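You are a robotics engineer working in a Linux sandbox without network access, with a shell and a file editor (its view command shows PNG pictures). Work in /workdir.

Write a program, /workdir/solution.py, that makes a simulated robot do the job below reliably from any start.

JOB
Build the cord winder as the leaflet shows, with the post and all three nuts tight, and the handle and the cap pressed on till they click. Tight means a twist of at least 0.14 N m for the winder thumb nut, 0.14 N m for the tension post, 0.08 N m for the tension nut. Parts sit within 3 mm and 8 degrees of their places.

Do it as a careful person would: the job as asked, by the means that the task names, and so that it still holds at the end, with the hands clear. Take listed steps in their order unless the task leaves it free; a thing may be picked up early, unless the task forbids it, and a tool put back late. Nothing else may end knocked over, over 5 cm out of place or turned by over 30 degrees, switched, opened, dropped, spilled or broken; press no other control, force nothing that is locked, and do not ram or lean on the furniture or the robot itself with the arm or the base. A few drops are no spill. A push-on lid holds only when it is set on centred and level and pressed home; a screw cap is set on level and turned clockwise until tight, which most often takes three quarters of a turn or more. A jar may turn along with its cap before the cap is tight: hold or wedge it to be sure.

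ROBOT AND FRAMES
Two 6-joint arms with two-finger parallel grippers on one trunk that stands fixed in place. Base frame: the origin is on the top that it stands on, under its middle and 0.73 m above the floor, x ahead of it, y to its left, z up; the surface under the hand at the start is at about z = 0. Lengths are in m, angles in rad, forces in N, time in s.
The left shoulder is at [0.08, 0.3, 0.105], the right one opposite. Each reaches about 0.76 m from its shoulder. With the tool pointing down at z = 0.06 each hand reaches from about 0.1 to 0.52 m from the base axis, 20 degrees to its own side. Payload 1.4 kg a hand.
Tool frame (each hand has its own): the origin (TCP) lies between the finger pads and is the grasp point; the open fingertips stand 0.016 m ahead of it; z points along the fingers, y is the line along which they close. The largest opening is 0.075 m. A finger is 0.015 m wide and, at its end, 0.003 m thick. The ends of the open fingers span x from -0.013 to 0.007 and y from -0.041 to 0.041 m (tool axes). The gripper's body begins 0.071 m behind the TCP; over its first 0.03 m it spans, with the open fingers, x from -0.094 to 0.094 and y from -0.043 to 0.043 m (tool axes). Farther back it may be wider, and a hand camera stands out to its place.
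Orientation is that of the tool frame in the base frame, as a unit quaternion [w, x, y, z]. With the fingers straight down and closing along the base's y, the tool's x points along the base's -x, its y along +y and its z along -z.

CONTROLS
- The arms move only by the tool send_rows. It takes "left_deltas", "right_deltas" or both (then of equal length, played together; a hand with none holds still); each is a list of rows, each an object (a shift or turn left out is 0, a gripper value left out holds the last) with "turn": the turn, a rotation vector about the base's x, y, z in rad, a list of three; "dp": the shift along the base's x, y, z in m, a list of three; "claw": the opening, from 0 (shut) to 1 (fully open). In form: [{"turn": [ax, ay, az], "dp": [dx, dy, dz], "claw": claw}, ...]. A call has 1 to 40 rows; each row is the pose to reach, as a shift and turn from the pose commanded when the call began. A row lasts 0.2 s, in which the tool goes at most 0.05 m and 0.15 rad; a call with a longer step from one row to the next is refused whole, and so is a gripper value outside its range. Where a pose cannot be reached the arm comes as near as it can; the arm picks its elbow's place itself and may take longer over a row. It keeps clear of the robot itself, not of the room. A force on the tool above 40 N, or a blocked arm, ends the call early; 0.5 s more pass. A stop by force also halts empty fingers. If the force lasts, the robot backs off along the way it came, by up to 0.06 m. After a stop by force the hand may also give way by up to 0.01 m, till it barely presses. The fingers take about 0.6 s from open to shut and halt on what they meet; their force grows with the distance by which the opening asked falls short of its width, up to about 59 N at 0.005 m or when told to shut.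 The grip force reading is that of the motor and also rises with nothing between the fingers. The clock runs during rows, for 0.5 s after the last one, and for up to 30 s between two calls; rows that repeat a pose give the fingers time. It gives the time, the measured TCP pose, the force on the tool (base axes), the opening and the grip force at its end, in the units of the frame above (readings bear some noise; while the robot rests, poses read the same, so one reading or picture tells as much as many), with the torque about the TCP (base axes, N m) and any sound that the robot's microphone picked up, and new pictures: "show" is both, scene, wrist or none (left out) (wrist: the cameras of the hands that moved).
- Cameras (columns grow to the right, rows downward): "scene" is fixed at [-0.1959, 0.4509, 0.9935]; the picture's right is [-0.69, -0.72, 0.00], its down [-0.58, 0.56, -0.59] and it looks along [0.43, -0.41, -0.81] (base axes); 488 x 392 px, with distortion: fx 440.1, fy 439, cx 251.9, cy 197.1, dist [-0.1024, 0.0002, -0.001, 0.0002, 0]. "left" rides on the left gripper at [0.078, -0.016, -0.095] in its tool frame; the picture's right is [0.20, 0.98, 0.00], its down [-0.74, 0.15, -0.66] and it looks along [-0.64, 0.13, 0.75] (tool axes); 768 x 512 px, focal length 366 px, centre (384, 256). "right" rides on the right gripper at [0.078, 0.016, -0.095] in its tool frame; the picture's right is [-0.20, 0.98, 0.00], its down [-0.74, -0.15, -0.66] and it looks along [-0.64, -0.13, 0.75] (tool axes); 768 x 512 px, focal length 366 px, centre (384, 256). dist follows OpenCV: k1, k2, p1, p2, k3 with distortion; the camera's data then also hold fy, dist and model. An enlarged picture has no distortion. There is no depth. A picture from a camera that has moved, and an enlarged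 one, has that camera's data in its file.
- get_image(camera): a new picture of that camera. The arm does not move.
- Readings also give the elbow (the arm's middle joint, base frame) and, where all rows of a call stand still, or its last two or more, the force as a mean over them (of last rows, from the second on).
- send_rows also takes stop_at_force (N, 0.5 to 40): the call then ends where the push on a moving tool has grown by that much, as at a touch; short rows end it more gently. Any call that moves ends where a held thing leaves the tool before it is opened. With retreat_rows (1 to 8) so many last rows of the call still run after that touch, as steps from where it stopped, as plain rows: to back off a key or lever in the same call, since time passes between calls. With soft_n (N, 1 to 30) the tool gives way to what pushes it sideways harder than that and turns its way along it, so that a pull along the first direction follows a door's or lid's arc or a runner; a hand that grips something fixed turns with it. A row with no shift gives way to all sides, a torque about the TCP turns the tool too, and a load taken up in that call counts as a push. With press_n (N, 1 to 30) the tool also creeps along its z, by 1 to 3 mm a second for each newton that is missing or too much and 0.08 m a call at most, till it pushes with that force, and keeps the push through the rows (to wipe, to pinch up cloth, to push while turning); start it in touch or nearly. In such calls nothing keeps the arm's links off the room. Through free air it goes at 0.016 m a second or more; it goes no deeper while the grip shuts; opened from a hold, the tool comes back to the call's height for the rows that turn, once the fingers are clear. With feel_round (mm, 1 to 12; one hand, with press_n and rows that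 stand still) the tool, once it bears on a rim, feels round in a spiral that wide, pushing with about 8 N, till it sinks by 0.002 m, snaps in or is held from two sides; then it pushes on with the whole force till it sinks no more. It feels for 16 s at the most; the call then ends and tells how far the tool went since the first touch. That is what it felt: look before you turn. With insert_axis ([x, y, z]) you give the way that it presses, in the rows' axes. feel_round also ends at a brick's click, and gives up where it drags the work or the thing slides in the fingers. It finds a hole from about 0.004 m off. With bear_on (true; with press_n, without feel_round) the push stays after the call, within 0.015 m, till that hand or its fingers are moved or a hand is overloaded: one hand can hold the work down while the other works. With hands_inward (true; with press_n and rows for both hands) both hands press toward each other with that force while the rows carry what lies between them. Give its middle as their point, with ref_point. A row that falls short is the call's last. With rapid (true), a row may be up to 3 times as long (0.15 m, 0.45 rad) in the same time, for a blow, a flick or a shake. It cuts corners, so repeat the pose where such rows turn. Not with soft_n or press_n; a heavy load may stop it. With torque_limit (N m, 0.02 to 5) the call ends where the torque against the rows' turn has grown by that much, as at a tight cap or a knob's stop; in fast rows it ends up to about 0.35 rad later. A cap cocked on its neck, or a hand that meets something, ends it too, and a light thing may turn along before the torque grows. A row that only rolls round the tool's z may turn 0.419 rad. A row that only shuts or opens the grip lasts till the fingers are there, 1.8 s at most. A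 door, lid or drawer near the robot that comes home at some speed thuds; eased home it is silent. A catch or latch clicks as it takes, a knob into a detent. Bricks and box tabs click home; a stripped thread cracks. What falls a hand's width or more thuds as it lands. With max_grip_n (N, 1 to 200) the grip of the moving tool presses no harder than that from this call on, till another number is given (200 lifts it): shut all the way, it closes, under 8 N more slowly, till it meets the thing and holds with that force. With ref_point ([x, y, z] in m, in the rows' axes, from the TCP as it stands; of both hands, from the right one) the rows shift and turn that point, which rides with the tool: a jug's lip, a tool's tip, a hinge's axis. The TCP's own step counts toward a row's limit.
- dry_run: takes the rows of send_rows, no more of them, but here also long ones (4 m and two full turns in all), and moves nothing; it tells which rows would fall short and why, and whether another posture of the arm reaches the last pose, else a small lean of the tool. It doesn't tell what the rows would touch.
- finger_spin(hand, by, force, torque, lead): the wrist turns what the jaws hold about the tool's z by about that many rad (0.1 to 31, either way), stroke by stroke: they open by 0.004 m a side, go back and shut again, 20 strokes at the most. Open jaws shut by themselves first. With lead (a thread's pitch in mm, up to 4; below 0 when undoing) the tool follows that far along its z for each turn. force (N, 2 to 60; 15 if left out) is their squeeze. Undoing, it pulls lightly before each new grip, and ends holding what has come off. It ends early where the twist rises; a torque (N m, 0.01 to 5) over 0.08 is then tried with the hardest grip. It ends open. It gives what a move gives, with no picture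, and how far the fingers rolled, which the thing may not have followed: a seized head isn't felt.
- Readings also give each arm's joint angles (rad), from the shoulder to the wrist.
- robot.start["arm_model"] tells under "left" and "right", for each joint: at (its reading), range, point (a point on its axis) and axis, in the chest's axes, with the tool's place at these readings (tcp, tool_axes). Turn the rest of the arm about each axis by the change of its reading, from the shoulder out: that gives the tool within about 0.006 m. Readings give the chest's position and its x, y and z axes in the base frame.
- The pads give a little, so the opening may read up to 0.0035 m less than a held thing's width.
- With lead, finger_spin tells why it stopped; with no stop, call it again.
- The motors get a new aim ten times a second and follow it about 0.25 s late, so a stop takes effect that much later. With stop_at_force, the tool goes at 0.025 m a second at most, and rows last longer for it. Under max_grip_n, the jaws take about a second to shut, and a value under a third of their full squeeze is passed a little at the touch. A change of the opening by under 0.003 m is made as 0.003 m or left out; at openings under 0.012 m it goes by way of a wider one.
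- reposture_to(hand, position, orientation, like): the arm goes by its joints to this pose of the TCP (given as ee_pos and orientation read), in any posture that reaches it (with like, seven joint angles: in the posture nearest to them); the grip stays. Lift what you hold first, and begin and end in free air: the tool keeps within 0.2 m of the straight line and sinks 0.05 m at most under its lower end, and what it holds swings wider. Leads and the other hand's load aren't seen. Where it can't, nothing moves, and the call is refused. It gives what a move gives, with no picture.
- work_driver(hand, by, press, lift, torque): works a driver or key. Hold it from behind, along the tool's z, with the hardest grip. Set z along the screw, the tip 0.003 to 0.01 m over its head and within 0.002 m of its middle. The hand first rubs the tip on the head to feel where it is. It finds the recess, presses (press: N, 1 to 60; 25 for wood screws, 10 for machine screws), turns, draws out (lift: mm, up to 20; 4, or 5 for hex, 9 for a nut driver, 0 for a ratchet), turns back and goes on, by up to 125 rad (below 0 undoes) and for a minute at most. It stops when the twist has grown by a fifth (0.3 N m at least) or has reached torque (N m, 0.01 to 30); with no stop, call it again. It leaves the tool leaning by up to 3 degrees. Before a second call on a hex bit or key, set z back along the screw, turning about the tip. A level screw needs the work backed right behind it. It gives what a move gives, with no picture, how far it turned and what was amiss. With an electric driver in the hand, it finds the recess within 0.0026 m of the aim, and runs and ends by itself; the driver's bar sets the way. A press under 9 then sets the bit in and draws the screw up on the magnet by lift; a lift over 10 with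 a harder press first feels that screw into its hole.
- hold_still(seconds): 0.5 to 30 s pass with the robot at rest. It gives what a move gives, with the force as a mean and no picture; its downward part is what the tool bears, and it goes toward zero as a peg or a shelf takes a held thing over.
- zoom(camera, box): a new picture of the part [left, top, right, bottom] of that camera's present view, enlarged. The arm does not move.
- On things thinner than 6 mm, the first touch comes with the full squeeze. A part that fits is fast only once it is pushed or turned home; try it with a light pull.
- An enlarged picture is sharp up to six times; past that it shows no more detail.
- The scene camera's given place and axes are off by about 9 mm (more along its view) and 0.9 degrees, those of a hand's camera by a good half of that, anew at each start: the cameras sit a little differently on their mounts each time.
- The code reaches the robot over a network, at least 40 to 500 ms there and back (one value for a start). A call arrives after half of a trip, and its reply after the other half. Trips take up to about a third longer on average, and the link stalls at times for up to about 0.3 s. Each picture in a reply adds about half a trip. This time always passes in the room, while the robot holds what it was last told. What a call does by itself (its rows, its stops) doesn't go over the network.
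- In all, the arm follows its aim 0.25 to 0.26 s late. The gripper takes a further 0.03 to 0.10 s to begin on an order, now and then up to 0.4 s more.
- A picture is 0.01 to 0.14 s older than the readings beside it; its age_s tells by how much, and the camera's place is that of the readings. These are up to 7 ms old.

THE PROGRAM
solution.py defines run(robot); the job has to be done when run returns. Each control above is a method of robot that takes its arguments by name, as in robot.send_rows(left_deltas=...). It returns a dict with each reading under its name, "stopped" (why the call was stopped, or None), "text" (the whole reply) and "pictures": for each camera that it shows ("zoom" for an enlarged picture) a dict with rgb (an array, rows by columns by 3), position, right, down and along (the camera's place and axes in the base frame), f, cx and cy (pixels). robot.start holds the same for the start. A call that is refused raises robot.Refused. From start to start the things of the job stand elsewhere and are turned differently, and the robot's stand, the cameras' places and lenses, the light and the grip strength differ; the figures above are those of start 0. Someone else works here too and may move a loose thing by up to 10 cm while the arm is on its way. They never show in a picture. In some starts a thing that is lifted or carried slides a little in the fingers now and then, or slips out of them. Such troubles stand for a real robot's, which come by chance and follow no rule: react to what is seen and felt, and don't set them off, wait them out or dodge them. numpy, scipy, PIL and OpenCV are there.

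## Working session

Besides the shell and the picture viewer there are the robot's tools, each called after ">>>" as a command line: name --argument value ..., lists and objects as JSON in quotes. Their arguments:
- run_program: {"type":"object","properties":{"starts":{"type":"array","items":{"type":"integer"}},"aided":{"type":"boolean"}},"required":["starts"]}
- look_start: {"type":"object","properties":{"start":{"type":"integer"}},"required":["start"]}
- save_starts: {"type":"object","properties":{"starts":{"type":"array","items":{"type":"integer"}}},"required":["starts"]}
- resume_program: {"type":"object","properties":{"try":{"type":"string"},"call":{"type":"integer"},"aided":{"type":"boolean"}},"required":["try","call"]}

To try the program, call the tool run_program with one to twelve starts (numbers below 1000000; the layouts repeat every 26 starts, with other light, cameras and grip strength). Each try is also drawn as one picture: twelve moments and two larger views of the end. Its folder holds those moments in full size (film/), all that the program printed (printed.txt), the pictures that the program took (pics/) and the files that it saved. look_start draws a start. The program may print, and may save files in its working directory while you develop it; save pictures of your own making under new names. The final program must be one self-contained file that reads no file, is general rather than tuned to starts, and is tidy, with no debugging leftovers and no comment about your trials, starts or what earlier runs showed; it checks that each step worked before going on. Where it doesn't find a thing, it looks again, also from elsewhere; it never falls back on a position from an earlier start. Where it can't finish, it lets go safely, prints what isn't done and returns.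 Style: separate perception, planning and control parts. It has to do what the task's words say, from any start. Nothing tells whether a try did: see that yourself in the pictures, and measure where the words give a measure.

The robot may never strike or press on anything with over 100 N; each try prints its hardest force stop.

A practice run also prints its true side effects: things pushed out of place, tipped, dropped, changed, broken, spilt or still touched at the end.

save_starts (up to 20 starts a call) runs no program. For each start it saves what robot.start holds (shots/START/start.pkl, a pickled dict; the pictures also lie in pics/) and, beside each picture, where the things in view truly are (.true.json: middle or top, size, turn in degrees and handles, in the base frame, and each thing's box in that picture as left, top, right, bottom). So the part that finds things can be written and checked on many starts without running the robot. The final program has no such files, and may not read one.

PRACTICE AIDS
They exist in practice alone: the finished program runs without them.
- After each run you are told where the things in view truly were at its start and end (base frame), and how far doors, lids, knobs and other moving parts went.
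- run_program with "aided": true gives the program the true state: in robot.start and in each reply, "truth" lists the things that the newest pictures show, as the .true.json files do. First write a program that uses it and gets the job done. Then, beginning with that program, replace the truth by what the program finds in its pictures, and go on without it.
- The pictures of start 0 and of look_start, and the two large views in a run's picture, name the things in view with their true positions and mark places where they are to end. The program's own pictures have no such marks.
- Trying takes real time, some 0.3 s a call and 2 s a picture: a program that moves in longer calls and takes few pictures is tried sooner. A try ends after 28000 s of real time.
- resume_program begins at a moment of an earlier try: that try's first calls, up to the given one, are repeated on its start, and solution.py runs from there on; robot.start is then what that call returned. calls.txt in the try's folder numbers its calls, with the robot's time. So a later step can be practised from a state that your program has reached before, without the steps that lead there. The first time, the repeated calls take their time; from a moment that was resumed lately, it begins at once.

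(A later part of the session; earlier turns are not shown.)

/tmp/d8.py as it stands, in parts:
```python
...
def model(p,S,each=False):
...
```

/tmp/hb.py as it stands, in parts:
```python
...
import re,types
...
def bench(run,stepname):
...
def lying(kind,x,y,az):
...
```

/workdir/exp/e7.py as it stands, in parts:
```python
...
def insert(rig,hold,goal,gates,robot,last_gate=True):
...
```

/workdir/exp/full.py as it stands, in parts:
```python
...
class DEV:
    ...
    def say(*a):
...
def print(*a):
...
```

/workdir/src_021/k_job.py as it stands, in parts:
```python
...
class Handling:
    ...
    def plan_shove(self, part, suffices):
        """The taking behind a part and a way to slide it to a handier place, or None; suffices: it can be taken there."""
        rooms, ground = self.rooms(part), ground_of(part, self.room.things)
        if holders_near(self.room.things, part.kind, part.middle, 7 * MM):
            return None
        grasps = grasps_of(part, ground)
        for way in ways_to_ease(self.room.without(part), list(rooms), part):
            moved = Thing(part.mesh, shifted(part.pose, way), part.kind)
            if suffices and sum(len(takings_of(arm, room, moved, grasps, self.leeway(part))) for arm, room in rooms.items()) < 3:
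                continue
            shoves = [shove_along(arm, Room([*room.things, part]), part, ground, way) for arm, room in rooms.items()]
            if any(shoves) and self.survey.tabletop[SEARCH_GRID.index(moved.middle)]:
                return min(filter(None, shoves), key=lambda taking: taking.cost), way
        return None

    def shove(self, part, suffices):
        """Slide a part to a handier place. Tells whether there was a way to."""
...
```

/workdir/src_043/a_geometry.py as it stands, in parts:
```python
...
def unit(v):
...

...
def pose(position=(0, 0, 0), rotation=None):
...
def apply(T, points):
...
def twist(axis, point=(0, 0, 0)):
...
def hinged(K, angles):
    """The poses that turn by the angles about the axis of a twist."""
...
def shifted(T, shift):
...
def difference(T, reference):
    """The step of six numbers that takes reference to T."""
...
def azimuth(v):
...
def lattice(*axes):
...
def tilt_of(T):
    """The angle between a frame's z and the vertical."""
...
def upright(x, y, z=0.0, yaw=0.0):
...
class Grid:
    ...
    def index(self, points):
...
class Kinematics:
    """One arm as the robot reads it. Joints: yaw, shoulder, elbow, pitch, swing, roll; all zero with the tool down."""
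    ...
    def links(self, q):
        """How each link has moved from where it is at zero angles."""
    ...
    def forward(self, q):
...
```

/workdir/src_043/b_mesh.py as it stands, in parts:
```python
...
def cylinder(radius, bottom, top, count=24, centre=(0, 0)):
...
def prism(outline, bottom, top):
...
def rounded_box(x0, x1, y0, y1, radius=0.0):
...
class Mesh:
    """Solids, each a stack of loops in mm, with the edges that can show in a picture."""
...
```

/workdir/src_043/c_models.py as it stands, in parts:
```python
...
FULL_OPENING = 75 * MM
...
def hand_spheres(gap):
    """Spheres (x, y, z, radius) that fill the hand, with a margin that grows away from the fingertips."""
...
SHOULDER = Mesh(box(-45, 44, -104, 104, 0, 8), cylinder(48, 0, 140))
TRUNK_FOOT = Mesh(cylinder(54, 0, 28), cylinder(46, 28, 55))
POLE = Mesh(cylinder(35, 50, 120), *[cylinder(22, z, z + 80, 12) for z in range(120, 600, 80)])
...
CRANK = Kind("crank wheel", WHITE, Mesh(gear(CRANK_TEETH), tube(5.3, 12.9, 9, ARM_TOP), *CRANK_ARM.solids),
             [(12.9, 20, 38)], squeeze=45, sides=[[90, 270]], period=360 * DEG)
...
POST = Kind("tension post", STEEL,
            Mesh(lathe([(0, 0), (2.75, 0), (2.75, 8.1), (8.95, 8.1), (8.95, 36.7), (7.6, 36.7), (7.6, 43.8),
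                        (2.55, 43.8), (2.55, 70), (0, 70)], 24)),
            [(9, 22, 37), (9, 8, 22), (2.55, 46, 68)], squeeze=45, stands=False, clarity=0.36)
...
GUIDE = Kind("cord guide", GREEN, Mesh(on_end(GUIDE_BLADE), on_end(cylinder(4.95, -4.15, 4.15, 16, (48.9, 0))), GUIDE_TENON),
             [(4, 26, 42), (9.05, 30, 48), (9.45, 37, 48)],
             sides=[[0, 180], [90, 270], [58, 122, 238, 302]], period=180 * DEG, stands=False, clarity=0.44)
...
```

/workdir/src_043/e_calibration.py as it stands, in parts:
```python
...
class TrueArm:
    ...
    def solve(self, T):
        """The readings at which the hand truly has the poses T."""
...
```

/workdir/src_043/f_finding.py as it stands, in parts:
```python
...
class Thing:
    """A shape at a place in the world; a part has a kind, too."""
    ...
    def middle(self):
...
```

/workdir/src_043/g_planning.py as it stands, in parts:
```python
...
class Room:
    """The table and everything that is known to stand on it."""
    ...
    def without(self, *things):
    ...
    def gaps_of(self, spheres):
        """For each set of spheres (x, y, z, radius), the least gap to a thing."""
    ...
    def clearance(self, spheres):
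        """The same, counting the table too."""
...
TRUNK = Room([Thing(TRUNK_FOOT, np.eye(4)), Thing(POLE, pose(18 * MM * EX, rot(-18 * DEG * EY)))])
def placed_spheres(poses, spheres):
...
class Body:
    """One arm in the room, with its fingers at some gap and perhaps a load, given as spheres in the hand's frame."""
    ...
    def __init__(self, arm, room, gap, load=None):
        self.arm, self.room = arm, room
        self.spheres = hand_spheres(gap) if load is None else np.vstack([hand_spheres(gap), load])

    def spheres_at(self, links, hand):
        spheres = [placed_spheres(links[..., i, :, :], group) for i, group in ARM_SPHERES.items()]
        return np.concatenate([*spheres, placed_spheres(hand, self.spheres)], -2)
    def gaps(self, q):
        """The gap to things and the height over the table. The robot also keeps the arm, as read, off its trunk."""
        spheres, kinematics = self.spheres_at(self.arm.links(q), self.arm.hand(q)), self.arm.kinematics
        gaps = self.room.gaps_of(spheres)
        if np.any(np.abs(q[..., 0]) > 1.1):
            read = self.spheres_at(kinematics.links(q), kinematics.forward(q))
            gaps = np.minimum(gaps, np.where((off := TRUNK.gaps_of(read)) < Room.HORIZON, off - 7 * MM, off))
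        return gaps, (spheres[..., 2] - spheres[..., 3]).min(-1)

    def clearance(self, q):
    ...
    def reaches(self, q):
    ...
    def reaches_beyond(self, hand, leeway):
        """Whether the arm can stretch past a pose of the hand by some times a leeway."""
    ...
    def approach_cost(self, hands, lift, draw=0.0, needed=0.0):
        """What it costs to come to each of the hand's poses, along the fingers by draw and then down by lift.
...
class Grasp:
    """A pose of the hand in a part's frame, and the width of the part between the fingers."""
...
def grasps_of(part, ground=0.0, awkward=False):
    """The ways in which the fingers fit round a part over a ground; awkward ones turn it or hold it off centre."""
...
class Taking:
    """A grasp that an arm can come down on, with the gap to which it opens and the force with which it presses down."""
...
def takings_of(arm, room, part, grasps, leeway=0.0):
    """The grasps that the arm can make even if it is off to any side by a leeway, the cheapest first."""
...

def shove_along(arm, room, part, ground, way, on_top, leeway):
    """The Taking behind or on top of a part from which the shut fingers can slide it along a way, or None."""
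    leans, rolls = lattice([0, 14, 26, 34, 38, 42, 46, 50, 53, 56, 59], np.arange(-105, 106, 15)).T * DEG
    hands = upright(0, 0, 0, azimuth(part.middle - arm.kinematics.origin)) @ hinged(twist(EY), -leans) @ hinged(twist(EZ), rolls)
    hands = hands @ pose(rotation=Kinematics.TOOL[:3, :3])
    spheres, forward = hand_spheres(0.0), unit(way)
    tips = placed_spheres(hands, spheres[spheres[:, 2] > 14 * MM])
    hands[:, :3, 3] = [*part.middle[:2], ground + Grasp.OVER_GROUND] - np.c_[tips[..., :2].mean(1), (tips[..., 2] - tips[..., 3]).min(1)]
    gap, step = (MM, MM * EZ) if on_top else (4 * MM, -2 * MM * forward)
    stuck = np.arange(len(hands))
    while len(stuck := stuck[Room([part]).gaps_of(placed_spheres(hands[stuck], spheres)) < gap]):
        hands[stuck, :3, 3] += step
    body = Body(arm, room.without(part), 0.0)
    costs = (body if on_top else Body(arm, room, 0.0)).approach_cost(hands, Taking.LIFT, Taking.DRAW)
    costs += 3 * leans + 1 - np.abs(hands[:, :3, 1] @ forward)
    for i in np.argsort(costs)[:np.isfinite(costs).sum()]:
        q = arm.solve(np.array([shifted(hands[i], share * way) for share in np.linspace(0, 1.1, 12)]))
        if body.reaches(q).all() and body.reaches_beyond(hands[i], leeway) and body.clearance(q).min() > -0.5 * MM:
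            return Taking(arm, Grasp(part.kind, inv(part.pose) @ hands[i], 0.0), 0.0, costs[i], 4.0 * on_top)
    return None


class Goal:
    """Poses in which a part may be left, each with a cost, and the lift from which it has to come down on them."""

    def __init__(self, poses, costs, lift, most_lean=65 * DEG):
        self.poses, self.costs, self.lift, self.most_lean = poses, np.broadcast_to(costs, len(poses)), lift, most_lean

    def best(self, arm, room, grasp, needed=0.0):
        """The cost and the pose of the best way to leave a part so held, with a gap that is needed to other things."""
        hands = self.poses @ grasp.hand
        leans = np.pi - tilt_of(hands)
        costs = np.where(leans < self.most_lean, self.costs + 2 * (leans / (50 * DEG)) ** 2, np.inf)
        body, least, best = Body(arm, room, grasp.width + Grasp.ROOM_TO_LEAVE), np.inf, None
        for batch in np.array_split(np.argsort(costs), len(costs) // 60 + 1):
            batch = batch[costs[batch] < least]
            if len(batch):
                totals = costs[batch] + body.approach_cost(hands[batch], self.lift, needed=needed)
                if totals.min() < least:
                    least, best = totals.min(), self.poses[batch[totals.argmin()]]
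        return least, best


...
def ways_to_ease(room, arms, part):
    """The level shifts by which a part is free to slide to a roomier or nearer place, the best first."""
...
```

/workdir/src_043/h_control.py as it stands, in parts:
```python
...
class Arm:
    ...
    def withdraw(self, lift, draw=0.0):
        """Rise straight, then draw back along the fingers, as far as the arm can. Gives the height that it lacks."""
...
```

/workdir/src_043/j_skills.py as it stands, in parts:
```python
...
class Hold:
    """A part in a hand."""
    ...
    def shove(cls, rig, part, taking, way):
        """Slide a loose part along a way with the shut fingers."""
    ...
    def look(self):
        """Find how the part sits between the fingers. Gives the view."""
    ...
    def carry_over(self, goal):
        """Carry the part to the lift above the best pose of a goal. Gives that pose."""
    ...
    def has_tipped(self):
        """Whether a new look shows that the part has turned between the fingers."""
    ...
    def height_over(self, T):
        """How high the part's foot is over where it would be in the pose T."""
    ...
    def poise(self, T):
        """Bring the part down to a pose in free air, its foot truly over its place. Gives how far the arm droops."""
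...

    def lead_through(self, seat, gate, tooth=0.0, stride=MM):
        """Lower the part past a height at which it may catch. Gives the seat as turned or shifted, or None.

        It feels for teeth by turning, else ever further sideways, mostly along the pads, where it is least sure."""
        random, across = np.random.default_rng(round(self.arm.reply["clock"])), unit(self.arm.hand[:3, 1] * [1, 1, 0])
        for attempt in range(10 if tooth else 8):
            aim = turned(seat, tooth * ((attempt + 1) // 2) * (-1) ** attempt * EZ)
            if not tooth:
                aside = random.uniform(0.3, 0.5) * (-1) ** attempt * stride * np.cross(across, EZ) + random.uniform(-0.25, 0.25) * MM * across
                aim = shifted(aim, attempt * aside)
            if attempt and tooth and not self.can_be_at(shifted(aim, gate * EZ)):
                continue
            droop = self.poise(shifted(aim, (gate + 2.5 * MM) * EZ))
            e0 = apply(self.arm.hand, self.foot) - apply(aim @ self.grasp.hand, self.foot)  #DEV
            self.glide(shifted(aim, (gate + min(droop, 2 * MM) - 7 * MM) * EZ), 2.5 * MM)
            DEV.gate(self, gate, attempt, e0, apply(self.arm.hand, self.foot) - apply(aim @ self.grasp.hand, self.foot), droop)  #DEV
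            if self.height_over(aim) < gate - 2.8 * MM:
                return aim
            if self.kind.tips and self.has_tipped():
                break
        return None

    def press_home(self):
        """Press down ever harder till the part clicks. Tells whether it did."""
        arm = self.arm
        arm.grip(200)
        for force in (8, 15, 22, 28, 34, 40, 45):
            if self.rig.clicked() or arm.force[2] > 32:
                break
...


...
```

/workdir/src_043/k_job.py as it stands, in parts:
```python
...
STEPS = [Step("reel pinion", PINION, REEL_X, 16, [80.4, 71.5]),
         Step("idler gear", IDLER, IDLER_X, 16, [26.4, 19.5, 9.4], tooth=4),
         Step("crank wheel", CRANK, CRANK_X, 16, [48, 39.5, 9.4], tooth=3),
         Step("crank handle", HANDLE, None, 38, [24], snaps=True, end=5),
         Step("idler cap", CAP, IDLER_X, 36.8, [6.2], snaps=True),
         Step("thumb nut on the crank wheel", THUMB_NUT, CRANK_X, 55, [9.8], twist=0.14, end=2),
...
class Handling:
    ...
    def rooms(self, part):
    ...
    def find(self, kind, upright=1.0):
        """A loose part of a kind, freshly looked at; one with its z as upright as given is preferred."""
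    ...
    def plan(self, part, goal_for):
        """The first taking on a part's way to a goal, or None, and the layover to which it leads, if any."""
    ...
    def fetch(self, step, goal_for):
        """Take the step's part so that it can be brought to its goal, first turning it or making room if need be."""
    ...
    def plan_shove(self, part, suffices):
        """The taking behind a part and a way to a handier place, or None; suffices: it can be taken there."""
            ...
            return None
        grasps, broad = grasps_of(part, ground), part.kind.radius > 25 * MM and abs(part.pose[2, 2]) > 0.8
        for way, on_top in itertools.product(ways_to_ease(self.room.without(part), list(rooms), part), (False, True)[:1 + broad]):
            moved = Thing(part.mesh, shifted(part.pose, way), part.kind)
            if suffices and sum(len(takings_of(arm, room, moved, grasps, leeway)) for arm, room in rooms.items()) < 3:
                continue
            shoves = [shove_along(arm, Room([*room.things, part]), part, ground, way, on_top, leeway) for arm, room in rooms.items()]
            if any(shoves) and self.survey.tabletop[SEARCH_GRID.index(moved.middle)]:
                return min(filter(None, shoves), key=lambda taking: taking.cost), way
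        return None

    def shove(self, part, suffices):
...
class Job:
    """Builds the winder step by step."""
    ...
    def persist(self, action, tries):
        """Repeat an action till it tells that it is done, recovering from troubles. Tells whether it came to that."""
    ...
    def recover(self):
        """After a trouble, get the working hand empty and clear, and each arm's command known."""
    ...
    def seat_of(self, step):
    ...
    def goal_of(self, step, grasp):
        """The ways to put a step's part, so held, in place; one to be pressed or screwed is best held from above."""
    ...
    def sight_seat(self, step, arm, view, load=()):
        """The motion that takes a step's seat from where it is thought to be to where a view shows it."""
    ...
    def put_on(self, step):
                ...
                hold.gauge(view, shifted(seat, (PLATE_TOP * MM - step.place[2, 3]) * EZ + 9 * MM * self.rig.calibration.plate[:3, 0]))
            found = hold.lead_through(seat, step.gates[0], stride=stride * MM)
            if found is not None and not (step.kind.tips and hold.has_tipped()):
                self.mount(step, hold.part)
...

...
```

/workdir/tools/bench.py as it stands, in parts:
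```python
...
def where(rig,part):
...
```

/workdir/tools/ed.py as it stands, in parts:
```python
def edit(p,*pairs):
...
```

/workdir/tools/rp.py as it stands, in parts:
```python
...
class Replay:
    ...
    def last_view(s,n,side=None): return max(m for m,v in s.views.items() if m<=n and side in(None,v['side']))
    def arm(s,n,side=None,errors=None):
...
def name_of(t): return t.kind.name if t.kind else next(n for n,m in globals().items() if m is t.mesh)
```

```bash
cd /workdir && python - <<'E'
exec(open('/workdir/tools/ed.py').read())
edit('c_models.py',('''TRUNK_FOOT = Mesh(''','''SHOULDER_GUARD = Mesh(prism(rounded_box(-43, 43, -111, 111, 42), 0, 57), cylinder(52, 0, 137))
TRUNK_FOOT = Mesh('''))
edit('g_planning.py',('''        self.spheres = hand_spheres(gap) if load is None else np.vstack([hand_spheres(gap), load])
''','''        self.spheres = hand_spheres(gap) if load is None else np.vstack([hand_spheres(gap), load])
        self.bare, (x, y, _) = hand_spheres(gap), arm.kinematics.origin
        self.shoulders = Room(Thing(SHOULDER_GUARD, upright(x, side * y)) for side in (1, -1))
'''),
('''        """The gap to things and the height over the table. The robot also keeps the arm, as read, off its trunk."""
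        spheres, kinematics = self.spheres_at(self.arm.links(q), self.arm.hand(q)), self.arm.kinematics
        gaps = self.room.gaps_of(spheres)
        if np.any(np.abs(q[..., 0]) > 1.1):
            read = self.spheres_at(kinematics.links(q), kinematics.forward(q))
            gaps = np.minimum(gaps, np.where((off := TRUNK.gaps_of(read)) < Room.HORIZON, off - 7 * MM, off))
        return gaps, (spheres[..., 2] - spheres[..., 3]).min(-1)
''','''        """The gap to things and the height over the table. The robot also keeps the arm, as read, off its body."""
        hand, kinematics, off = self.arm.hand(q), self.arm.kinematics, Room.HORIZON
        spheres = self.spheres_at(self.arm.links(q), hand)
        if np.any(np.abs(q[..., 0]) > 1.1):
            off = TRUNK.gaps_of(self.spheres_at(kinematics.links(q), kinematics.forward(q)))
        if any(np.any(np.linalg.norm(hand[..., :3, 3] - each.middle, axis=-1) < 0.23) for each in self.shoulders.things):
            off = np.minimum(off, self.shoulders.gaps_of(placed_spheres(kinematics.forward(q), self.bare)))
        gaps = np.minimum(self.room.gaps_of(spheres), np.where(off < Room.HORIZON, off - 7 * MM, off))
        return gaps, (spheres[..., 2] - spheres[..., 3]).min(-1)
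'''))
s=open('/workdir/src/g_planning.py').read()
a=s.index('def shove_along'); b=s.index('class Goal')
s=s[:a]+'''class Push:
    """A manner of sliding a part: the spot at which a fingertip meets it, from behind or on top, and the fingers' gap."""

    LEANS, ROLLS = lattice([-32, -24, -14, 0, 14, 26, 34, 38, 42, 46, 50, 53, 56, 59], np.arange(-105, 106, 15)).T * DEG

    def __init__(self, part, spot, gap=0.0, on_top=False):
        self.part, self.spot, self.gap, self.on_top = part, spot, gap, on_top

    def hands(self, arm, ground, forward):
        """For each lean and roll, the pose of the hand in which its hinder finger is about to touch the part."""
        hands = upright(0, 0, 0, azimuth(self.spot - arm.kinematics.origin)) @ hinged(twist(EY), -self.LEANS)
        hands = hands @ hinged(twist(EZ), self.ROLLS) @ pose(rotation=Kinematics.TOOL[:3, :3])
        spheres, across = hand_spheres(self.gap), hands[:, :3, 1]
        tips = placed_spheres(hands, spheres[spheres[:, 2] > 14 * MM])
        hinder = tips[..., :2].mean(1) - np.sign(across @ forward)[:, None] * across[:, :2] * self.gap / 2
        hands[:, :3, 3] = [*self.spot[:2], ground + Grasp.OVER_GROUND] - np.c_[hinder, (tips[..., 2] - tips[..., 3]).min(1)]
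        needed, step = (MM, MM * EZ) if self.on_top else (4 * MM, -2 * MM * forward)
        stuck = np.arange(len(hands))
        while len(stuck := stuck[Room([self.part]).gaps_of(placed_spheres(hands[stuck], spheres)) < needed]):
            hands[stuck, :3, 3] += step
        return hands

    def taking(self, arm, room, ground, way, leeway):
        """The Taking from which an arm can slide the part along a way, or None."""
        part, hands = self.part, self.hands(arm, ground, unit(way))
        body, squareness = Body(arm, room, self.gap), np.abs(hands[:, :3, 1] @ unit(way))
        costs = (body if self.on_top else Body(arm, Room([*room.things, part]), self.gap)).approach_cost(hands, Taking.LIFT, Taking.DRAW)
        costs += np.where(squareness < 0.5 * (self.gap > 0), np.inf, 3 * np.abs(self.LEANS) + 1 - squareness)
        for i in np.argsort(costs)[:np.isfinite(costs).sum()]:
            q = arm.solve(np.array([shifted(hands[i], share * way) for share in np.linspace(0, 1.1, 12)]))
            if body.reaches(q).all() and body.reaches_beyond(hands[i], leeway) and body.clearance(q).min() > -0.5 * MM:
                return Taking(arm, Grasp(part.kind, inv(part.pose) @ hands[i], 0.0), self.gap, costs[i], 4.0 * self.on_top)
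        return None


def pushes_of(part, way, arms):
    """The manners in which a part may be slid along a way, the best first. The post is swung round by its stem."""
    kind, axis, pushes = part.kind, part.pose[:3, 2], [Push(part, part.middle)]
    if kind is POST and abs(axis @ unit(way)) < 0.6:
        pushes.insert(0, Push(part, apply(part.pose, kind.waists[-1, 1:].mean() * EZ)))
    if kind.radius > 25 * MM and abs(axis[2]) > 0.8:
        pushes.append(Push(part, part.middle, on_top=True))
    if any(np.linalg.norm((part.middle - arm.kinematics.origin)[:2]) < 0.17 for arm in arms):
        pushes += [Push(part, spot, FULL_OPENING) for spot in [part.middle, *apply(part.pose, np.outer([0.2, 0.8], kind.height * EZ))]]
    return pushes


'''+s[b:]
open('/workdir/src/g_planning.py','w').write(s)
edit('k_job.py',('''        grasps, broad = grasps_of(part, ground), part.kind.radius > 25 * MM and abs(part.pose[2, 2]) > 0.8
        for way, on_top in itertools.product(ways_to_ease(self.room.without(part), list(rooms), part), (False, True)[:1 + broad]):
            moved = Thing(part.mesh, shifted(part.pose, way), part.kind)
            if suffices and sum(len(takings_of(arm, room, moved, grasps, leeway)) for arm, room in rooms.items()) < 3:
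                continue
            shoves = [shove_along(arm, Room([*room.things, part]), part, ground, way, on_top, leeway) for arm, room in rooms.items()]
            if any(shoves) and self.survey.tabletop[SEARCH_GRID.index(moved.middle)]:
                return min(filter(None, shoves), key=lambda taking: taking.cost), way
        return None
''','''        grasps = grasps_of(part, ground)
        for way in ways_to_ease(self.room.without(part), list(rooms), part):
            moved = Thing(part.mesh, shifted(part.pose, way), part.kind)
            if (not self.survey.tabletop[SEARCH_GRID.index(moved.middle)]
                    or suffices and sum(len(takings_of(arm, room, moved, grasps, leeway)) for arm, room in rooms.items()) < 3):
                continue
            for push in pushes_of(part, way, rooms):
                if any(takings := [push.taking(arm, room, ground, way, leeway) for arm, room in rooms.items()]):
                    return min(filter(None, takings), key=lambda taking: taking.cost), way
        return None
'''))
E
cat >> /tmp/hb.py <<'E'
def mkjob(R,n,H):
    J=Job.__new__(Job); J.rig=H.rig; J.rig.calibration=types.SimpleNamespace(plate=R.views[R.last_view(n)]['plate']); J.placed={}
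    c=[t for t in H.room.things if t.kind is CRANK]; J.placed={STEPS[2]:c[0]} if c else {}
    return J
def tell(H,J,step,part):
    t=time.time(); tk,lay=H.plan(part,functools.partial(J.goal_of,step)); s=''
    if tk: h=part.pose@tk.grasp.hand; s+='take %s lean %.0f roll %.2f w %.0f cost %.1f %s; '%(tk.arm.side,180-tilt_of(h)/DEG,h[2,1],tk.grasp.width*1e3,tk.cost,'lay' if lay else '')
    for suf in (True,False):
        p=H.plan_shove(part,suf)
        if p: h=part.pose@p[0].grasp.hand; s+='shove%d %s lean %.0f gap %.0f way %s at %s'%(suf,p[0].arm.side,180-tilt_of(h)/DEG,p[0].gap*1e3,(p[1][:2]*1e3).round(),(apply(p[0].grasp.hand,16*MM*EZ)*1e3).round()); break
    return s+' (%.0fs)'%(time.time()-t)
E
cat > /tmp/o3.py <<'E'
exec(open('/tmp/hb.py').read())
print(SHOULDER_GUARD.blocks)
R,n,H=bench('043_start264','tension post'); J=mkjob(R,n,H); part=next(t for t in H.room.things if t.kind is POST)
print(part.middle,azimuth(part.pose[:3,2])/DEG,tell(H,J,STEPS[10],part))
for x,y,az in((0.131,-0.28,-88),(0.131,-0.28,92),(0.14,-0.33,0),(0.14,-0.33,180)):
    part.pose=lying(POST,x,y,az); print(x,y,az,tell(H,J,STEPS[10],part))
E
cat > /tmp/o4.py <<'E'
exec(open('/tmp/hb.py').read())
R,n,H=bench('043_start259','tension post'); J=mkjob(R,n,H); part=next(t for t in H.room.things if t.kind is POST)
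print([(name_of(t),t.middle) for t in H.room.things if np.linalg.norm(t.middle[:2]-[0.766,-0.25])<0.15])
print(part.middle,azimuth(part.pose[:3,2])/DEG,tell(H,J,STEPS[10],part))
H.room.things=[t for t in H.room.things if t.kind is not GUIDE]
for x,y,az in((0.766,-0.25,102),(0.76,-0.24,110),(0.755,-0.24,120),(0.766,-0.25,150)):
    part.pose=lying(POST,x,y,az); print(x,y,az,tell(H,J,STEPS[10],part))
E
python /tmp/o3.py > /tmp/o3.txt 2>&1 & python /tmp/o4.py; wait; cat /tmp/o3.txt
```

```text
[('cord guide', array([ 0.683, -0.279,  0.041])), ('tension post', array([ 0.683, -0.163,  0.009])), ('CONE', array([ 0.883, -0.182,  0.083])), ('CONE', array([ 0.897, -0.189,  0.083]))]
[ 0.683 -0.163  0.009] 173.37356056028935 take right lean 45 roll -0.00 w 18 cost 2.1 ; shove1 right lean 42 gap 0 way [ -6. -24.] at [14. -6. 54.] (2s)
0.766 -0.25 102 shove0 right lean 53 gap 0 way [ -0. -45.] at [  4. -11.  82.] (10s)
0.76 -0.24 110 take right lean 56 roll 0.67 w 5 cost 11.0 lay; shove0 right lean 53 gap 0 way [ -0. -45.] at [  4. -17.  78.] (18s)
0.755 -0.24 120 take right lean 43 roll -0.67 w 5 cost 9.0 lay; shove0 right lean 50 gap 0 way [-23. -39.] at [  6. -27.  71.] (7s)
0.766 -0.25 150 shove0 right lean 50 gap 0 way [-22. -12.] at [  6. -25.  42.] (6s)
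[array([0.   , 0.   , 0.029, 0.043, 0.111, 0.029, 0.043]), array([0.   , 0.   , 0.069, 0.052, 0.052, 0.069, 0.052])]
[ 0.137 -0.222  0.011] -84.85135833981752 take right lean 35 roll 0.31 w 18 cost 4.2 lay; shove1 right lean 24 gap 75 way [ 60. -60.] at [-13.  10.  59.] (4s)
0.131 -0.28 -88  (36s)
0.131 -0.28 92  (37s)
0.14 -0.33 0 take right lean 33 roll 0.00 w 5 cost 5.6 lay; shove1 right lean 24 gap 75 way [ 82. -22.] at [ -8. -28.  56.] (3s)
0.14 -0.33 180 take right lean 36 roll 0.00 w 18 cost 3.9 lay; shove1 right lean 24 gap 75 way [ 82. -22.] at [-8. 28. 14.] (3s)
```

```bash
cd /workdir && cat > /tmp/o3.py <<'E'
exec(open('/tmp/hb.py').read())
R,n,H=bench('043_start264','tension post'); J=mkjob(R,n,H); part=next(t for t in H.room.things if t.kind is POST)
H.room.things=[t for t in H.room.things if t.kind is not TENSION_NUT]
for s,a in H.rig.arms.items():
    T=upright(0.14,-0.25,0.02,-1.5 if s=='left' else -2.2)@hinged(twist(EY),np.array(-0.6))@hinged(twist(EZ),np.array(0 if s=='left' else np.pi))@pose(rotation=Kinematics.TOOL[:3,:3]); q=a.model.solve(T); print(s,q,difference(a.kinematics.forward(q),T))
for x,y,az in((0.144,-0.274,-88),(0.138,-0.28,-88),(0.144,-0.274,92)):
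    part.pose=lying(POST,x,y,az); print(x,y,az,len(ways_to_ease(H.room.without(part),list(H.rooms(part)),part)),tell(H,J,STEPS[10],part))
E
cat > /tmp/o4.py <<'E'
exec(open('/tmp/hb.py').read())
R,n,H=bench('043_start259','tension post'); J=mkjob(R,n,H); part=next(t for t in H.room.things if t.kind is POST)
print([(name_of(t),t.middle) for t in H.room.things if t.mesh is CONE],H.rig.arms['right'].kinematics.origin)
H.room.things=[t for t in H.room.things if t.kind is not GUIDE]
for x,y,az in((0.783,-0.245,102),(0.775,-0.24,110),(0.775,-0.24,-80),(0.783,-0.245,150),(0.783,-0.245,0)):
    part.pose=lying(POST,x,y,az); print(x,y,az,tell(H,J,STEPS[10],part))
E
python /tmp/o3.py > /tmp/o3.txt 2>&1 & python /tmp/o4.py; wait; cat /tmp/o3.txt; grep -h -o '"name": "cord cone", "centre": [^]]*]' shots/25/pics/*.true.json shots/25/*.true.json 2>/dev/null | sort -u | head
```

```text
[('CONE', array([ 0.793, -0.087,  0.083])), ('CONE', array([ 0.8  , -0.095,  0.083])), ('CONE', array([ 0.828, -0.102,  0.083])), ('CONE', array([ 0.883, -0.182,  0.083])), ('CONE', array([ 0.897, -0.189,  0.083])), ('CONE', array([ 0.922, -0.186,  0.083]))] [ 0.06  -0.3    0.105]
0.783 -0.245 102  (12s)
0.775 -0.24 110 shove0 right lean 56 gap 0 way [ -0. -25.] at [  3. -18.  82.] (12s)
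0.775 -0.24 -80 shove0 right lean 56 gap 0 way [ -0. -25.] at [  3.  11. -18.] (12s)
0.783 -0.245 150 shove0 right lean 53 gap 0 way [-12. -43.] at [  4. -20.  61.] (10s)
0.783 -0.245 0  (11s)
left [-1.444  0.786 -0.381 -1.027 -0.063  0.03 ] [-0.021 -0.007  0.01  -0.028  0.066  0.044]
right [ 0.748  0.218  0.772 -0.322 -0.087  0.19 ] [-0.006 -0.012  0.01  -0.029  0.082  0.011]
0.144 -0.274 -88 43 shove1 right lean 24 gap 75 way [ 74. -43.] at [-5. 30. 54.] (2s)
0.138 -0.28 -88 45 shove1 right lean 24 gap 75 way [ 74. -43.] at [-5. 33. 28.] (1s)
0.144 -0.274 92 43 shove1 right lean 24 gap 75 way [ 74. -43.] at [ -5. -30.  16.] (1s)
```

```bash
cd /workdir && cat > /tmp/sg.py <<'E'
import glob,re
out=[]
for f in sorted(glob.glob('/workdir/runs/0[34]*/log.txt')):
    s=open(f).read()
    if 'STEP tension spring' not in s: continue
    s=s[s.index('STEP tension spring'):]; s=s.split('STEP cord')[0]
    lean=re.findall(r'hover lean (\d+)',s); tr=len(re.findall(r'gate 23.6 try',s))
    if lean: out.append((int(lean[0]),tr,f.split('/')[-2].replace('_start','/')))
print(' '.join('%d:%d'%(min(l,180-l),t)+('(%s)'%r if t>2 else '') for l,t,r in sorted(out,key=lambda o:min(o[0],180-o[0]))))
E
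python /tmp/sg.py; grep -n -A32 "^def fit_load" src/f_finding.py | grep -v '#DEV' | cut -d- -f2- | cut -c1-190;  grep -n -A14 "^def fit_seated" src/f_finding.py | cut -d- -f2- | cut -c1-190; sed -n 35,45p src/i_survey.py; sed -n 208,245p src/i_survey.py | grep -v '#DEV'
```

```text
0:1 0:1 0:1 0:1 0:1 0:1 0:1 0:1 0:2 0:1 0:1 0:1 0:1 0:1 0:1 0:1 0:1 0:1 0:1 0:1 0:1 1:1 1:1 1:1 1:1 1:2 1:1 1:1 1:1 1:1 2:1 2:1 2:1 7:1 7:1 7:1 7:1 8:1 8:4(033/198) 8:1 8:1 8:1 8:2 8:4(036/227) 8:4(036/229) 8:1 8:1 8:6(038/248) 8:3(038/250) 8:1 9:2 9:1 15:2 15:1 15:1 15:1 15:2 15:1 16:1 16:1 16:2 16:1 16:1 23:1 23:1 24:1 24:1 24:3(037/235) 31:1 32:2 32:1 33:1 40:4(035/221) 45:1 58:1
367:def fit_load(view, picture, kind, hand):
    """Fit a part between the fingers, given the pose that the hand should have in the part's frame."""
    to_camera = inv(view.arm.mount)

    def fit_near(prior, shift, turn):
        hinge = carry(prior[:3, 3] - apply(to_camera, Grasp.PAD))
        spread = hinge @ in_axes(to_camera[:3, :3], spread_of([shift, 0.3 * MM, shift], [0.5 * DEG, turn, 0.5 * DEG])) @ hinge.T
        spread += in_axes(prior[:3, :3], spread_of(0, [0, 0, 6 * DEG * (kind is not GUIDE or max(abs(hand[:2, 1])) < 0.98)]))
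        return fit_closely(picture, kind.mesh, prior, prior, spread, view.hand_parts)

    fit = fit_near(to_camera @ inv(hand), 1.2 * MM, 2 * DEG)
    window = picture.around(kind.mesh, apply(fit.pose, kind.mesh.centre), 14 * MM, kind.mesh.pitches[0])
    pixels = max(4, int(1.8 * MM / kind.mesh.pitches[0]))
    for turns in ([0], [-24, -16, -8, 8, 16, 24]):
        slips = [to_camera @ shifted(turned(inv(hand), turn * DEG * EY, Grasp.PAD), [x * MM, 0, z * MM])
                 for turn, x, z in lattice(turns, [-4, 0, 4], [0, 4])]
        _, T = max((slide(window, kind.mesh, T, pixels, view.hand_parts, 100) for T in slips), key=lambda item: item[0])
        slipped = fit_near(to_camera @ inv(Grasp.centred(inv(view.arm.mount @ T))), 3 * MM, (5 if any(turns) else 2) * DEG)
        partial = kind is SPRING and glitter(picture, kind.mesh, slipped.pose) < 0.94 * glitter(picture, kind.mesh, fit.pose)
        fit = slipped if slipped.support > max(fit.support + 0.08, 0.32) and not partial else fit
    return fit
340:def fit_seated(view, picture, kind, seat, things, rises=(0,)):
    """Fit a part that should be on the axis of its seat, about one of the rises over it; a broad one may be cocked."""
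    back = inv(view.camera)
    others = hiding(view, things, apply(seat, kind.mesh.centre), kind.mesh.size)
    spread = in_axes(back[:3, :3], spread_of([1.0 * MM, 1.0 * MM, 4 * MM], [1.5 * DEG, 1.5 * DEG, 6 * DEG]))
    turns = np.array([0, -6, 6, -12, 12]) * DEG if kind.sides else turns_to_try(kind, seat)
    guesses = [(back @ shifted(T, rise * EZ), rise) for T in spun(seat, turns) for rise in rises]
    window = picture.around(kind.mesh, apply(back @ seat, kind.mesh.centre), 8 * MM + max(rises), kind.mesh.pitches[0])
    slid = sorted(((*slide_search(window, kind.mesh, T, 4, others), T, rise) for T, rise in guesses), key=lambda item: -item[0])
    slid[3:] = [item for item in slid if all(abs(item[3] - leader[3]) > 5 * MM for leader in slid[:3])][:1]
    fits = [fit_closely(picture, kind.mesh, T, pose(prior[:3, 3], T[:3, :3]), spread, others) for _, T, prior, _ in slid]
    best = max(fits, key=lambda fit: fit.support * min(fit.visible / 0.4, 1))
    if best.support > 0.5 or kind.radius < 13 * MM:
        return best
    cocked = [back @ turned(view.camera @ best.pose, rot(turn * EZ) @ EX * 9 * DEG) for turn in full_circle(8)]
    def forget(self, part):
        self.last_known[part.kind] = part.middle
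        self.just_gone.add(part.kind)
        self.mounted.discard(part)
        if part in self.room.things:
            self.room.things.remove(part)

    def lost_near(self, kind, point):
        """Whether a part of a kind is missing that was last known to be over a point."""
        return kind in self.missing() and kind in self.last_known and np.linalg.norm((self.last_known[kind] - point)[:2]) < 15 * MM

    def question(self, part):
        """Search for one more part of the same kind; if there is one, the first was mistaken."""
        self.doubted = part
        try:
            self.search([part.kind], views=14)
        finally:
            self.doubted = None
        if self.surplus(part.kind) > 0:
            self.forget(part)

    def inspect(self, part):
        """Look closely at a loose part to learn just how it lies. Tells whether it is there."""
        kind, poll, avoid = part.kind, Poll(part.kind), []
        for _ in range(4):
            lying = kind.blind and abs(part.pose[2, 2]) < 0.5
            try:
                arm, view = self.rig.look_at(part.middle, part.mesh.size, avoid, part.pose[:3, 2] if lying else None)
            except OutOfSight:
                break
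            avoid.append(unit(view.camera[:3, 3] - part.middle))
            self.notice(arm, view)
            if part not in self.room.things:
                return False
            picture, others = arm.enlarged(view, part.middle, part.mesh.size + 16 * MM), self.room.without(part).things
            fits = search_part(view, picture, kind, part.middle, 16 * MM, others)
            if not fits or fits[0].support < 0.45 or at_rest(view, kind, view.camera @ fits[0].pose, others) is None:
                fits += search_part(view, picture, kind, part.middle, 12 * MM, others, leaning_guesses)
            fits = sorted((fit for fit in fits if fit.visible > 0.5), key=lambda fit: -fit.evidence)
            unsure = fits and kind.blind and abs(bore_contrast(picture, kind, fits[0].pose)[1]) < 0.3
            poll.add(view, fits, 0.1 if unsure else 1.0)
            if poll.votes:
                part.pose, lead = poll.result()
                if lead > 0.12:
                    return True
        if sum(weight for _, weight in poll.votes) < 0.15:
            self.forget(part)
        return part in self.room.things
```

```bash
cd /workdir && grep -n -A22 "def lead_through" src/j_skills.py | grep -B2 -A2 '#DEV' && python - <<'E'
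exec(open('/workdir/tools/ed.py').read())
edit('g_planning.py',('''        pushes.insert(0, Push(part, apply(part.pose, kind.waists[-1, 1:].mean() * EZ)))
''','''        stem = apply(part.pose, kind.waists[-1, 1:].mean() * EZ)
        pushes = [Push(part, stem), *pushes, Push(part, stem - 7 * MM * unit(way), on_top=True)]
'''))
s=open('/workdir/src/j_skills.py').read()
a=s.index("            droop = self.poise(shifted(aim, (gate + 2.5 * MM) * EZ))"); b=s.index("                return aim\n",a)
body=s[a:b]
s=s[:a]+"            if self.sinks_past(aim, gate):\n"+s[b:]
body=''.join(l[4:] for l in body.splitlines(True)).replace("if self.height_over(aim) < gate - 2.8 * MM:","return self.height_over(aim) < gate - 2.8 * MM").replace("attempt","0")
s=s.replace("    def lead_through(",'''    def sinks_past(self, aim, gate):
        """Lower the part towards a pose. Tells whether it gets past a height over it at which it may catch."""
'''+body+"\n    def lead_through(")
s=s.replace("    def press_home(",'''    def slip_over(self, seat, gate):
        """Lead a part through that is so narrow that it may sink beside the spindle instead of over it.

        Where it sinks only after a long search, it is over the spindle if its rim catches a little further on."""
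        for _ in range(3):
            found = self.lead_through(seat, gate)
            if found is None or np.linalg.norm(way := (found - seat)[:3, 3]) < 1.3 * MM:
                return found
            seat = shifted(found, -7 * MM * unit(way))
            for further in (4 * MM, 6.5 * MM):
                self.arm.withdraw(gate + 4 * MM - self.height_over(found))
                if not self.sinks_past(shifted(found, further * unit(way)), gate):
                    seat = shifted(found, 0.3 * further * unit(way))
                    break
            self.arm.withdraw(gate + 4 * MM - self.height_over(found))
        return None

    def press_home(''')
open('/workdir/src/j_skills.py','w').write(s)
edit('k_job.py',('''            found = hold.lead_through(seat, step.gates[0], stride=stride * MM)
''','''            gate = step.gates[0]
            found = hold.slip_over(seat, gate) if step.kind is SPRING else hold.lead_through(seat, gate, stride=stride * MM)
'''))
E
cat > exp/spr.py <<'E'
def _build(self):
    H,rig=self.handling,self.rig
    P=lambda *a:(DEV.say(*a),builtins.print(DEV.robot._n,*a))
    tr=lambda k:[(np.round(t['centre'],3).tolist(),t['yaw']) for t in rig.working.reply.get('truth',[]) if k in t['name']]
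    global pushes_of,ways_to_ease
    real,realw=pushes_of,ways_to_ease
    part=H.find(POST); O=rig.arms['right'].kinematics.origin; r=np.linalg.norm((part.middle-O)[:2])
    if r>0.55 or r<0.17:
      for k in range(3):
        try:
            self.recover(); part=H.find(POST); P('post',tr('post'),round(np.linalg.norm((part.middle-O)[:2]),3))
            if r>0.55:
                pushes_of=lambda *a:[p for p in real(*a) if len(real(*a))>1 and p.on_top==(k!=1)][:1]
                ways_to_ease=lambda room,arms,part:[w for w in realw(room,arms,part) if np.linalg.norm(w)<0.05]
            elif k: break
            p=H.plan_shove(part,False); P(p and (p[1].round(3),p[0].gap,p[0].press,round(180-tilt_of(part.pose@p[0].grasp.hand)/DEG)))
            if p: Hold.shove(rig,part,*p)
        except Trouble as t:
            P('trouble',t); rig.troubled=True
      self.recover(); part=H.find(POST); P('post',tr('post'))
    pushes_of,ways_to_ease=real,realw
    if not self.persist(functools.partial(self.advance,STEPS[10]),6): return
    self.done.append(STEPS[10]); step=STEPS[13]; hold=None
    for err in (3.5,-5,5.2,-3.5):
        try:
            if rig.hold is None or rig.troubled: self.recover(); hold=H.fetch(step,functools.partial(self.goal_of,step))
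            goal=self.goal_of(step,hold.grasp); turn=inv(self.seat_of(step))@hold.carry_over(goal)
            view,planned=hold.look(),self.seat_of(step)@turn
            seat=self.sight_seat(step,hold.arm,view,[Thing(hold.part.mesh,hold.pose,hold.kind)])@planned
            d=np.cross(unit(hold.arm.hand[:3,1]*[1,1,0]),EZ); found=hold.slip_over(shifted(seat,err*MM*d),step.gates[0])
            P('err',err,found is not None and np.round((found-seat)[:3,3]@d*1e3,1),'tipped',hold.has_tipped(),tr('spring'),tr('post'))
            hold.arm.withdraw(goal.lift-hold.height_over(seat))
        except Trouble as t:
            P('trouble',t); rig.troubled=True
Job.build=_build
Job.finish=lambda s:None
E
tools/useexp.sh exp/full.py exp/spr.py; python -c "exec(open('/workdir/solution.py').read())"; grep -n -A9 "def sinks_past" src/j_skills.py | cut -c1-150
```

```text
217-                continue
218-            droop = self.poise(shifted(aim, (gate + 2.5 * MM) * EZ))
219-            e0 = apply(self.arm.hand, self.foot) - apply(aim @ self.grasp.hand, self.foot)  #DEV
220-            self.glide(shifted(aim, (gate + min(droop, 2 * MM) - 7 * MM) * EZ), 2.5 * MM)
221-            DEV.gate(self, gate, attempt, e0, apply(self.arm.hand, self.foot) - apply(aim @ self.grasp.hand, self.foot), droop)  #DEV
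222-            if self.height_over(aim) < gate - 2.8 * MM:
223-                return aim
206:    def sinks_past(self, aim, gate):
207-        """Lower the part towards a pose. Tells whether it gets past a height over it at which it may catch."""
208-        droop = self.poise(shifted(aim, (gate + 2.5 * MM) * EZ))
209-        e0 = apply(self.arm.hand, self.foot) - apply(aim @ self.grasp.hand, self.foot)  #DEV
210-        self.glide(shifted(aim, (gate + min(droop, 2 * MM) - 7 * MM) * EZ), 2.5 * MM)
211-        DEV.gate(self, gate, 0, e0, apply(self.arm.hand, self.foot) - apply(aim @ self.grasp.hand, self.foot), droop)  #DEV
212-        return self.height_over(aim) < gate - 2.8 * MM
213-
214-    def lead_through(self, seat, gate, tooth=0.0, stride=MM):
215-        """Lower the part past a height at which it may catch. Gives the seat as turned or shifted, or None.
```

>>> run_program --starts '[415,420]' --aided true

```text
start 415: the program ran to its end; ended at 889 s after 541 calls; force stops 1, the hardest at 66 N; side effects: cw spring is still touched; picture: runs/047_start415/film.png
truly, at the start (base frame, m): crank wheel middle [0.163, 0.072, 0.031], turned 118.0 degrees; idler gear middle [0.3, 0.288, 0.01], turned 86.0 degrees; reel pinion middle [0.228, -0.131, 0.035], turned -4.0 degrees; drive flange middle [0.361, -0.32, 0.006], turned -139.0 degrees; reel core middle [0.237, -0.224, 0.022], turned -78.0 degrees; top flange middle [0.4, -0.114, 0.02], turned 10.0 degrees; tension disc middle [0.494, -0.276, 0.02], turned -45.0 degrees; tension disc middle [0.54, -0.322, 0.023], turned -45.0 degrees; cord guide middle [0.666, -0.284, 0.041], turned -45.0 degrees; winder thumb nut middle [0.301, -0.052, 0.021], turned 158.0 degrees;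 idler cap middle [0.343, 0.021, 0.006], turned -116.0 degrees; crank handle middle [0.227, 0.149, 0.009], turned 76.0 degrees; winder thumb nut middle [0.558, -0.144, 0.011], turned -64.0 degrees; tension post middle [0.667, -0.168, 0.009], turned 173.0 degrees; tension nut middle [0.714, -0.415, 0.007], turned 160.0 degrees; winder parts board middle [0.56, -0.285, 0.013], turned -45.0 degrees
truly, at the end (base frame, m): crank wheel middle [0.163, 0.072, 0.031], turned 118.0 degrees; idler gear middle [0.3, 0.288, 0.01], turned 86.0 degrees; reel pinion middle [0.228, -0.131, 0.035], turned -4.0 degrees; drive flange middle [0.361, -0.32, 0.006], turned -139.0 degrees; reel core middle [0.237, -0.224, 0.022], turned -78.0 degrees; top flange middle [0.4, -0.11, 0.02], turned 11.0 degrees; tension disc middle [0.494, -0.276, 0.02], turned -45.0 degrees; tension disc middle [0.54, -0.322, 0.023], turned -45.0 degrees; tension spring middle [0.401, -0.148, 0.09], turned 178.0 degrees; cord guide middle [0.666, -0.284, 0.041], turned -45.0 degrees; winder thumb nut middle [0.301, -0.052, 0.021], turned 158.0 degrees; idler cap middle [0.343, 0.021, 0.006], turned -116.0 degrees; crank handle middle [0.227, 0.149, 0.009], turned 76.0 degrees; winder thumb nut middle [0.558, -0.144, 0.011], turned -64.0 degrees; tension post middle [0.402, -0.147, 0.041], turned 64.0 degrees; tension nut middle [0.714, -0.415, 0.007], turned 160.0 degrees
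115 post [([0.667, -0.168, 0.009], 173.0)] 0.634
115 (array([-0.012,  0.022,  0.   ]), 0.0, 4.0, 34)
141 post [([0.669, -0.165, 0.009], 77.0)] 0.636
141 (array([-0.018, -0.018,  0.   ]), 0.0, 0.0, 46)
161 post [([0.669, -0.165, 0.009], 77.0)] 0.64
161 (array([-0.018, -0.018,  0.   ]), 0.0, 4.0, 34)
177 post [([0.65, -0.195, 0.009], 33.0)]
388 err 3.5 -0.1 tipped False [([0.401, -0.148, 0.074], 175.0)] [([0.402, -0.147, 0.041], 64.0)]
448 err -5 -1.1 tipped False [([0.401, -0.148, 0.074], 177.0)] [([0.402, -0.147, 0.041], 64.0)]
517 err 5.2 -0.5 tipped False [([0.401, -0.148, 0.076], 178.0)] [([0.402, -0.147, 0.041], 64.0)]
541 err -3.5 -2.8 tipped False [([0.401, -0.148, 0.078], 178.0)] [([0.402, -0.147, 0.041], 64.0)]
cpu 59 mem 218

start 420: the program ran to its end; ended at 744 s after 492 calls; force stops 0; side effects: cw spring is still touched; picture: runs/047_start420/film.png
truly, at the start (base frame, m): crank wheel middle [0.252, 0.383, 0.031], turned 65.0 degrees; idler gear middle [0.439, 0.475, 0.01], turned 138.0 degrees; reel pinion middle [0.137, 0.162, 0.035], turned -167.0 degrees; drive flange middle [0.25, 0.145, 0.021], turned 152.0 degrees; reel core middle [0.128, 0.082, 0.022], turned 178.0 degrees; top flange middle [0.257, -0.285, 0.006], turned 102.0 degrees; tension disc middle [0.254, -0.095, 0.02], turned -90.0 degrees; tension disc middle [0.254, -0.16, 0.023], turned -90.0 degrees; tension spring middle [0.424, -0.102, 0.007], turned 77.0 degrees; cord guide middle [0.37, -0.222, 0.041], turned -90.0 degrees; winder thumb nut middle [0.409, -0.021, 0.007], turned -179.0 degrees; idler cap middle [0.194, 0.22, 0.006], turned 131.0 degrees; crank handle middle [0.346, 0.441, 0.009], turned -169.0 degrees; winder thumb nut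 middle [0.111, -0.004, 0.007], turned -37.0 degrees; tension post middle [0.124, -0.228, 0.009], turned -87.0 degrees; tension nut middle [0.121, -0.179, 0.007], turned 168.0 degrees
truly, at the end (base frame, m): crank wheel middle [0.252, 0.383, 0.031], turned 65.0 degrees; idler gear middle [0.439, 0.475, 0.01], turned 138.0 degrees; reel pinion middle [0.137, 0.162, 0.035], turned -167.0 degrees; drive flange middle [0.25, 0.145, 0.021], turned 152.0 degrees; reel core middle [0.128, 0.082, 0.022], turned 178.0 degrees; top flange middle [0.257, -0.285, 0.006], turned 102.0 degrees; tension disc middle [0.254, -0.095, 0.02], turned -90.0 degrees; tension disc middle [0.254, -0.16, 0.023], turned -90.0 degrees; tension spring middle [0.28, 0.06, 0.091], turned 108.0 degrees; cord guide middle [0.37, -0.222, 0.041], turned -90.0 degrees; winder thumb nut middle [0.409, -0.021, 0.007], turned -179.0 degrees; idler cap middle [0.194, 0.22, 0.006], turned 131.0 degrees; crank handle middle [0.346, 0.441, 0.009], turned -169.0 degrees; winder thumb nut middle [0.111, -0.004, 0.007], turned -37.0 degrees; tension post middle [0.28, 0.062, 0.041], turned -21.0 degrees; tension nut middle [0.121, -0.179, 0.007], turned 168.0 degrees
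114 post [([0.124, -0.228, 0.009], -87.0)] 0.109
114 (array([ 0.043, -0.074,  0.   ]), 0.075, 0.0, 24)
132 post [([0.124, -0.228, 0.009], -87.0)] 0.108
135 post [([0.124, -0.228, 0.009], -87.0)]
396 err 3.5 False tipped False [([0.282, 0.062, 0.083], 113.0)] [([0.28, 0.062, 0.041], -22.0)]
457 err -5 -2.1 tipped False [([0.281, 0.061, 0.078], 110.0)] [([0.28, 0.062, 0.041], -22.0)]
466 err 5.2 5.2 tipped False [([0.285, 0.068, 0.078], 110.0)] [([0.28, 0.062, 0.041], -22.0)]
492 err -3.5 -2.5 tipped False [([0.28, 0.061, 0.075], 108.0)] [([0.28, 0.062, 0.041], -21.0)]
cpu 57 mem 249
```

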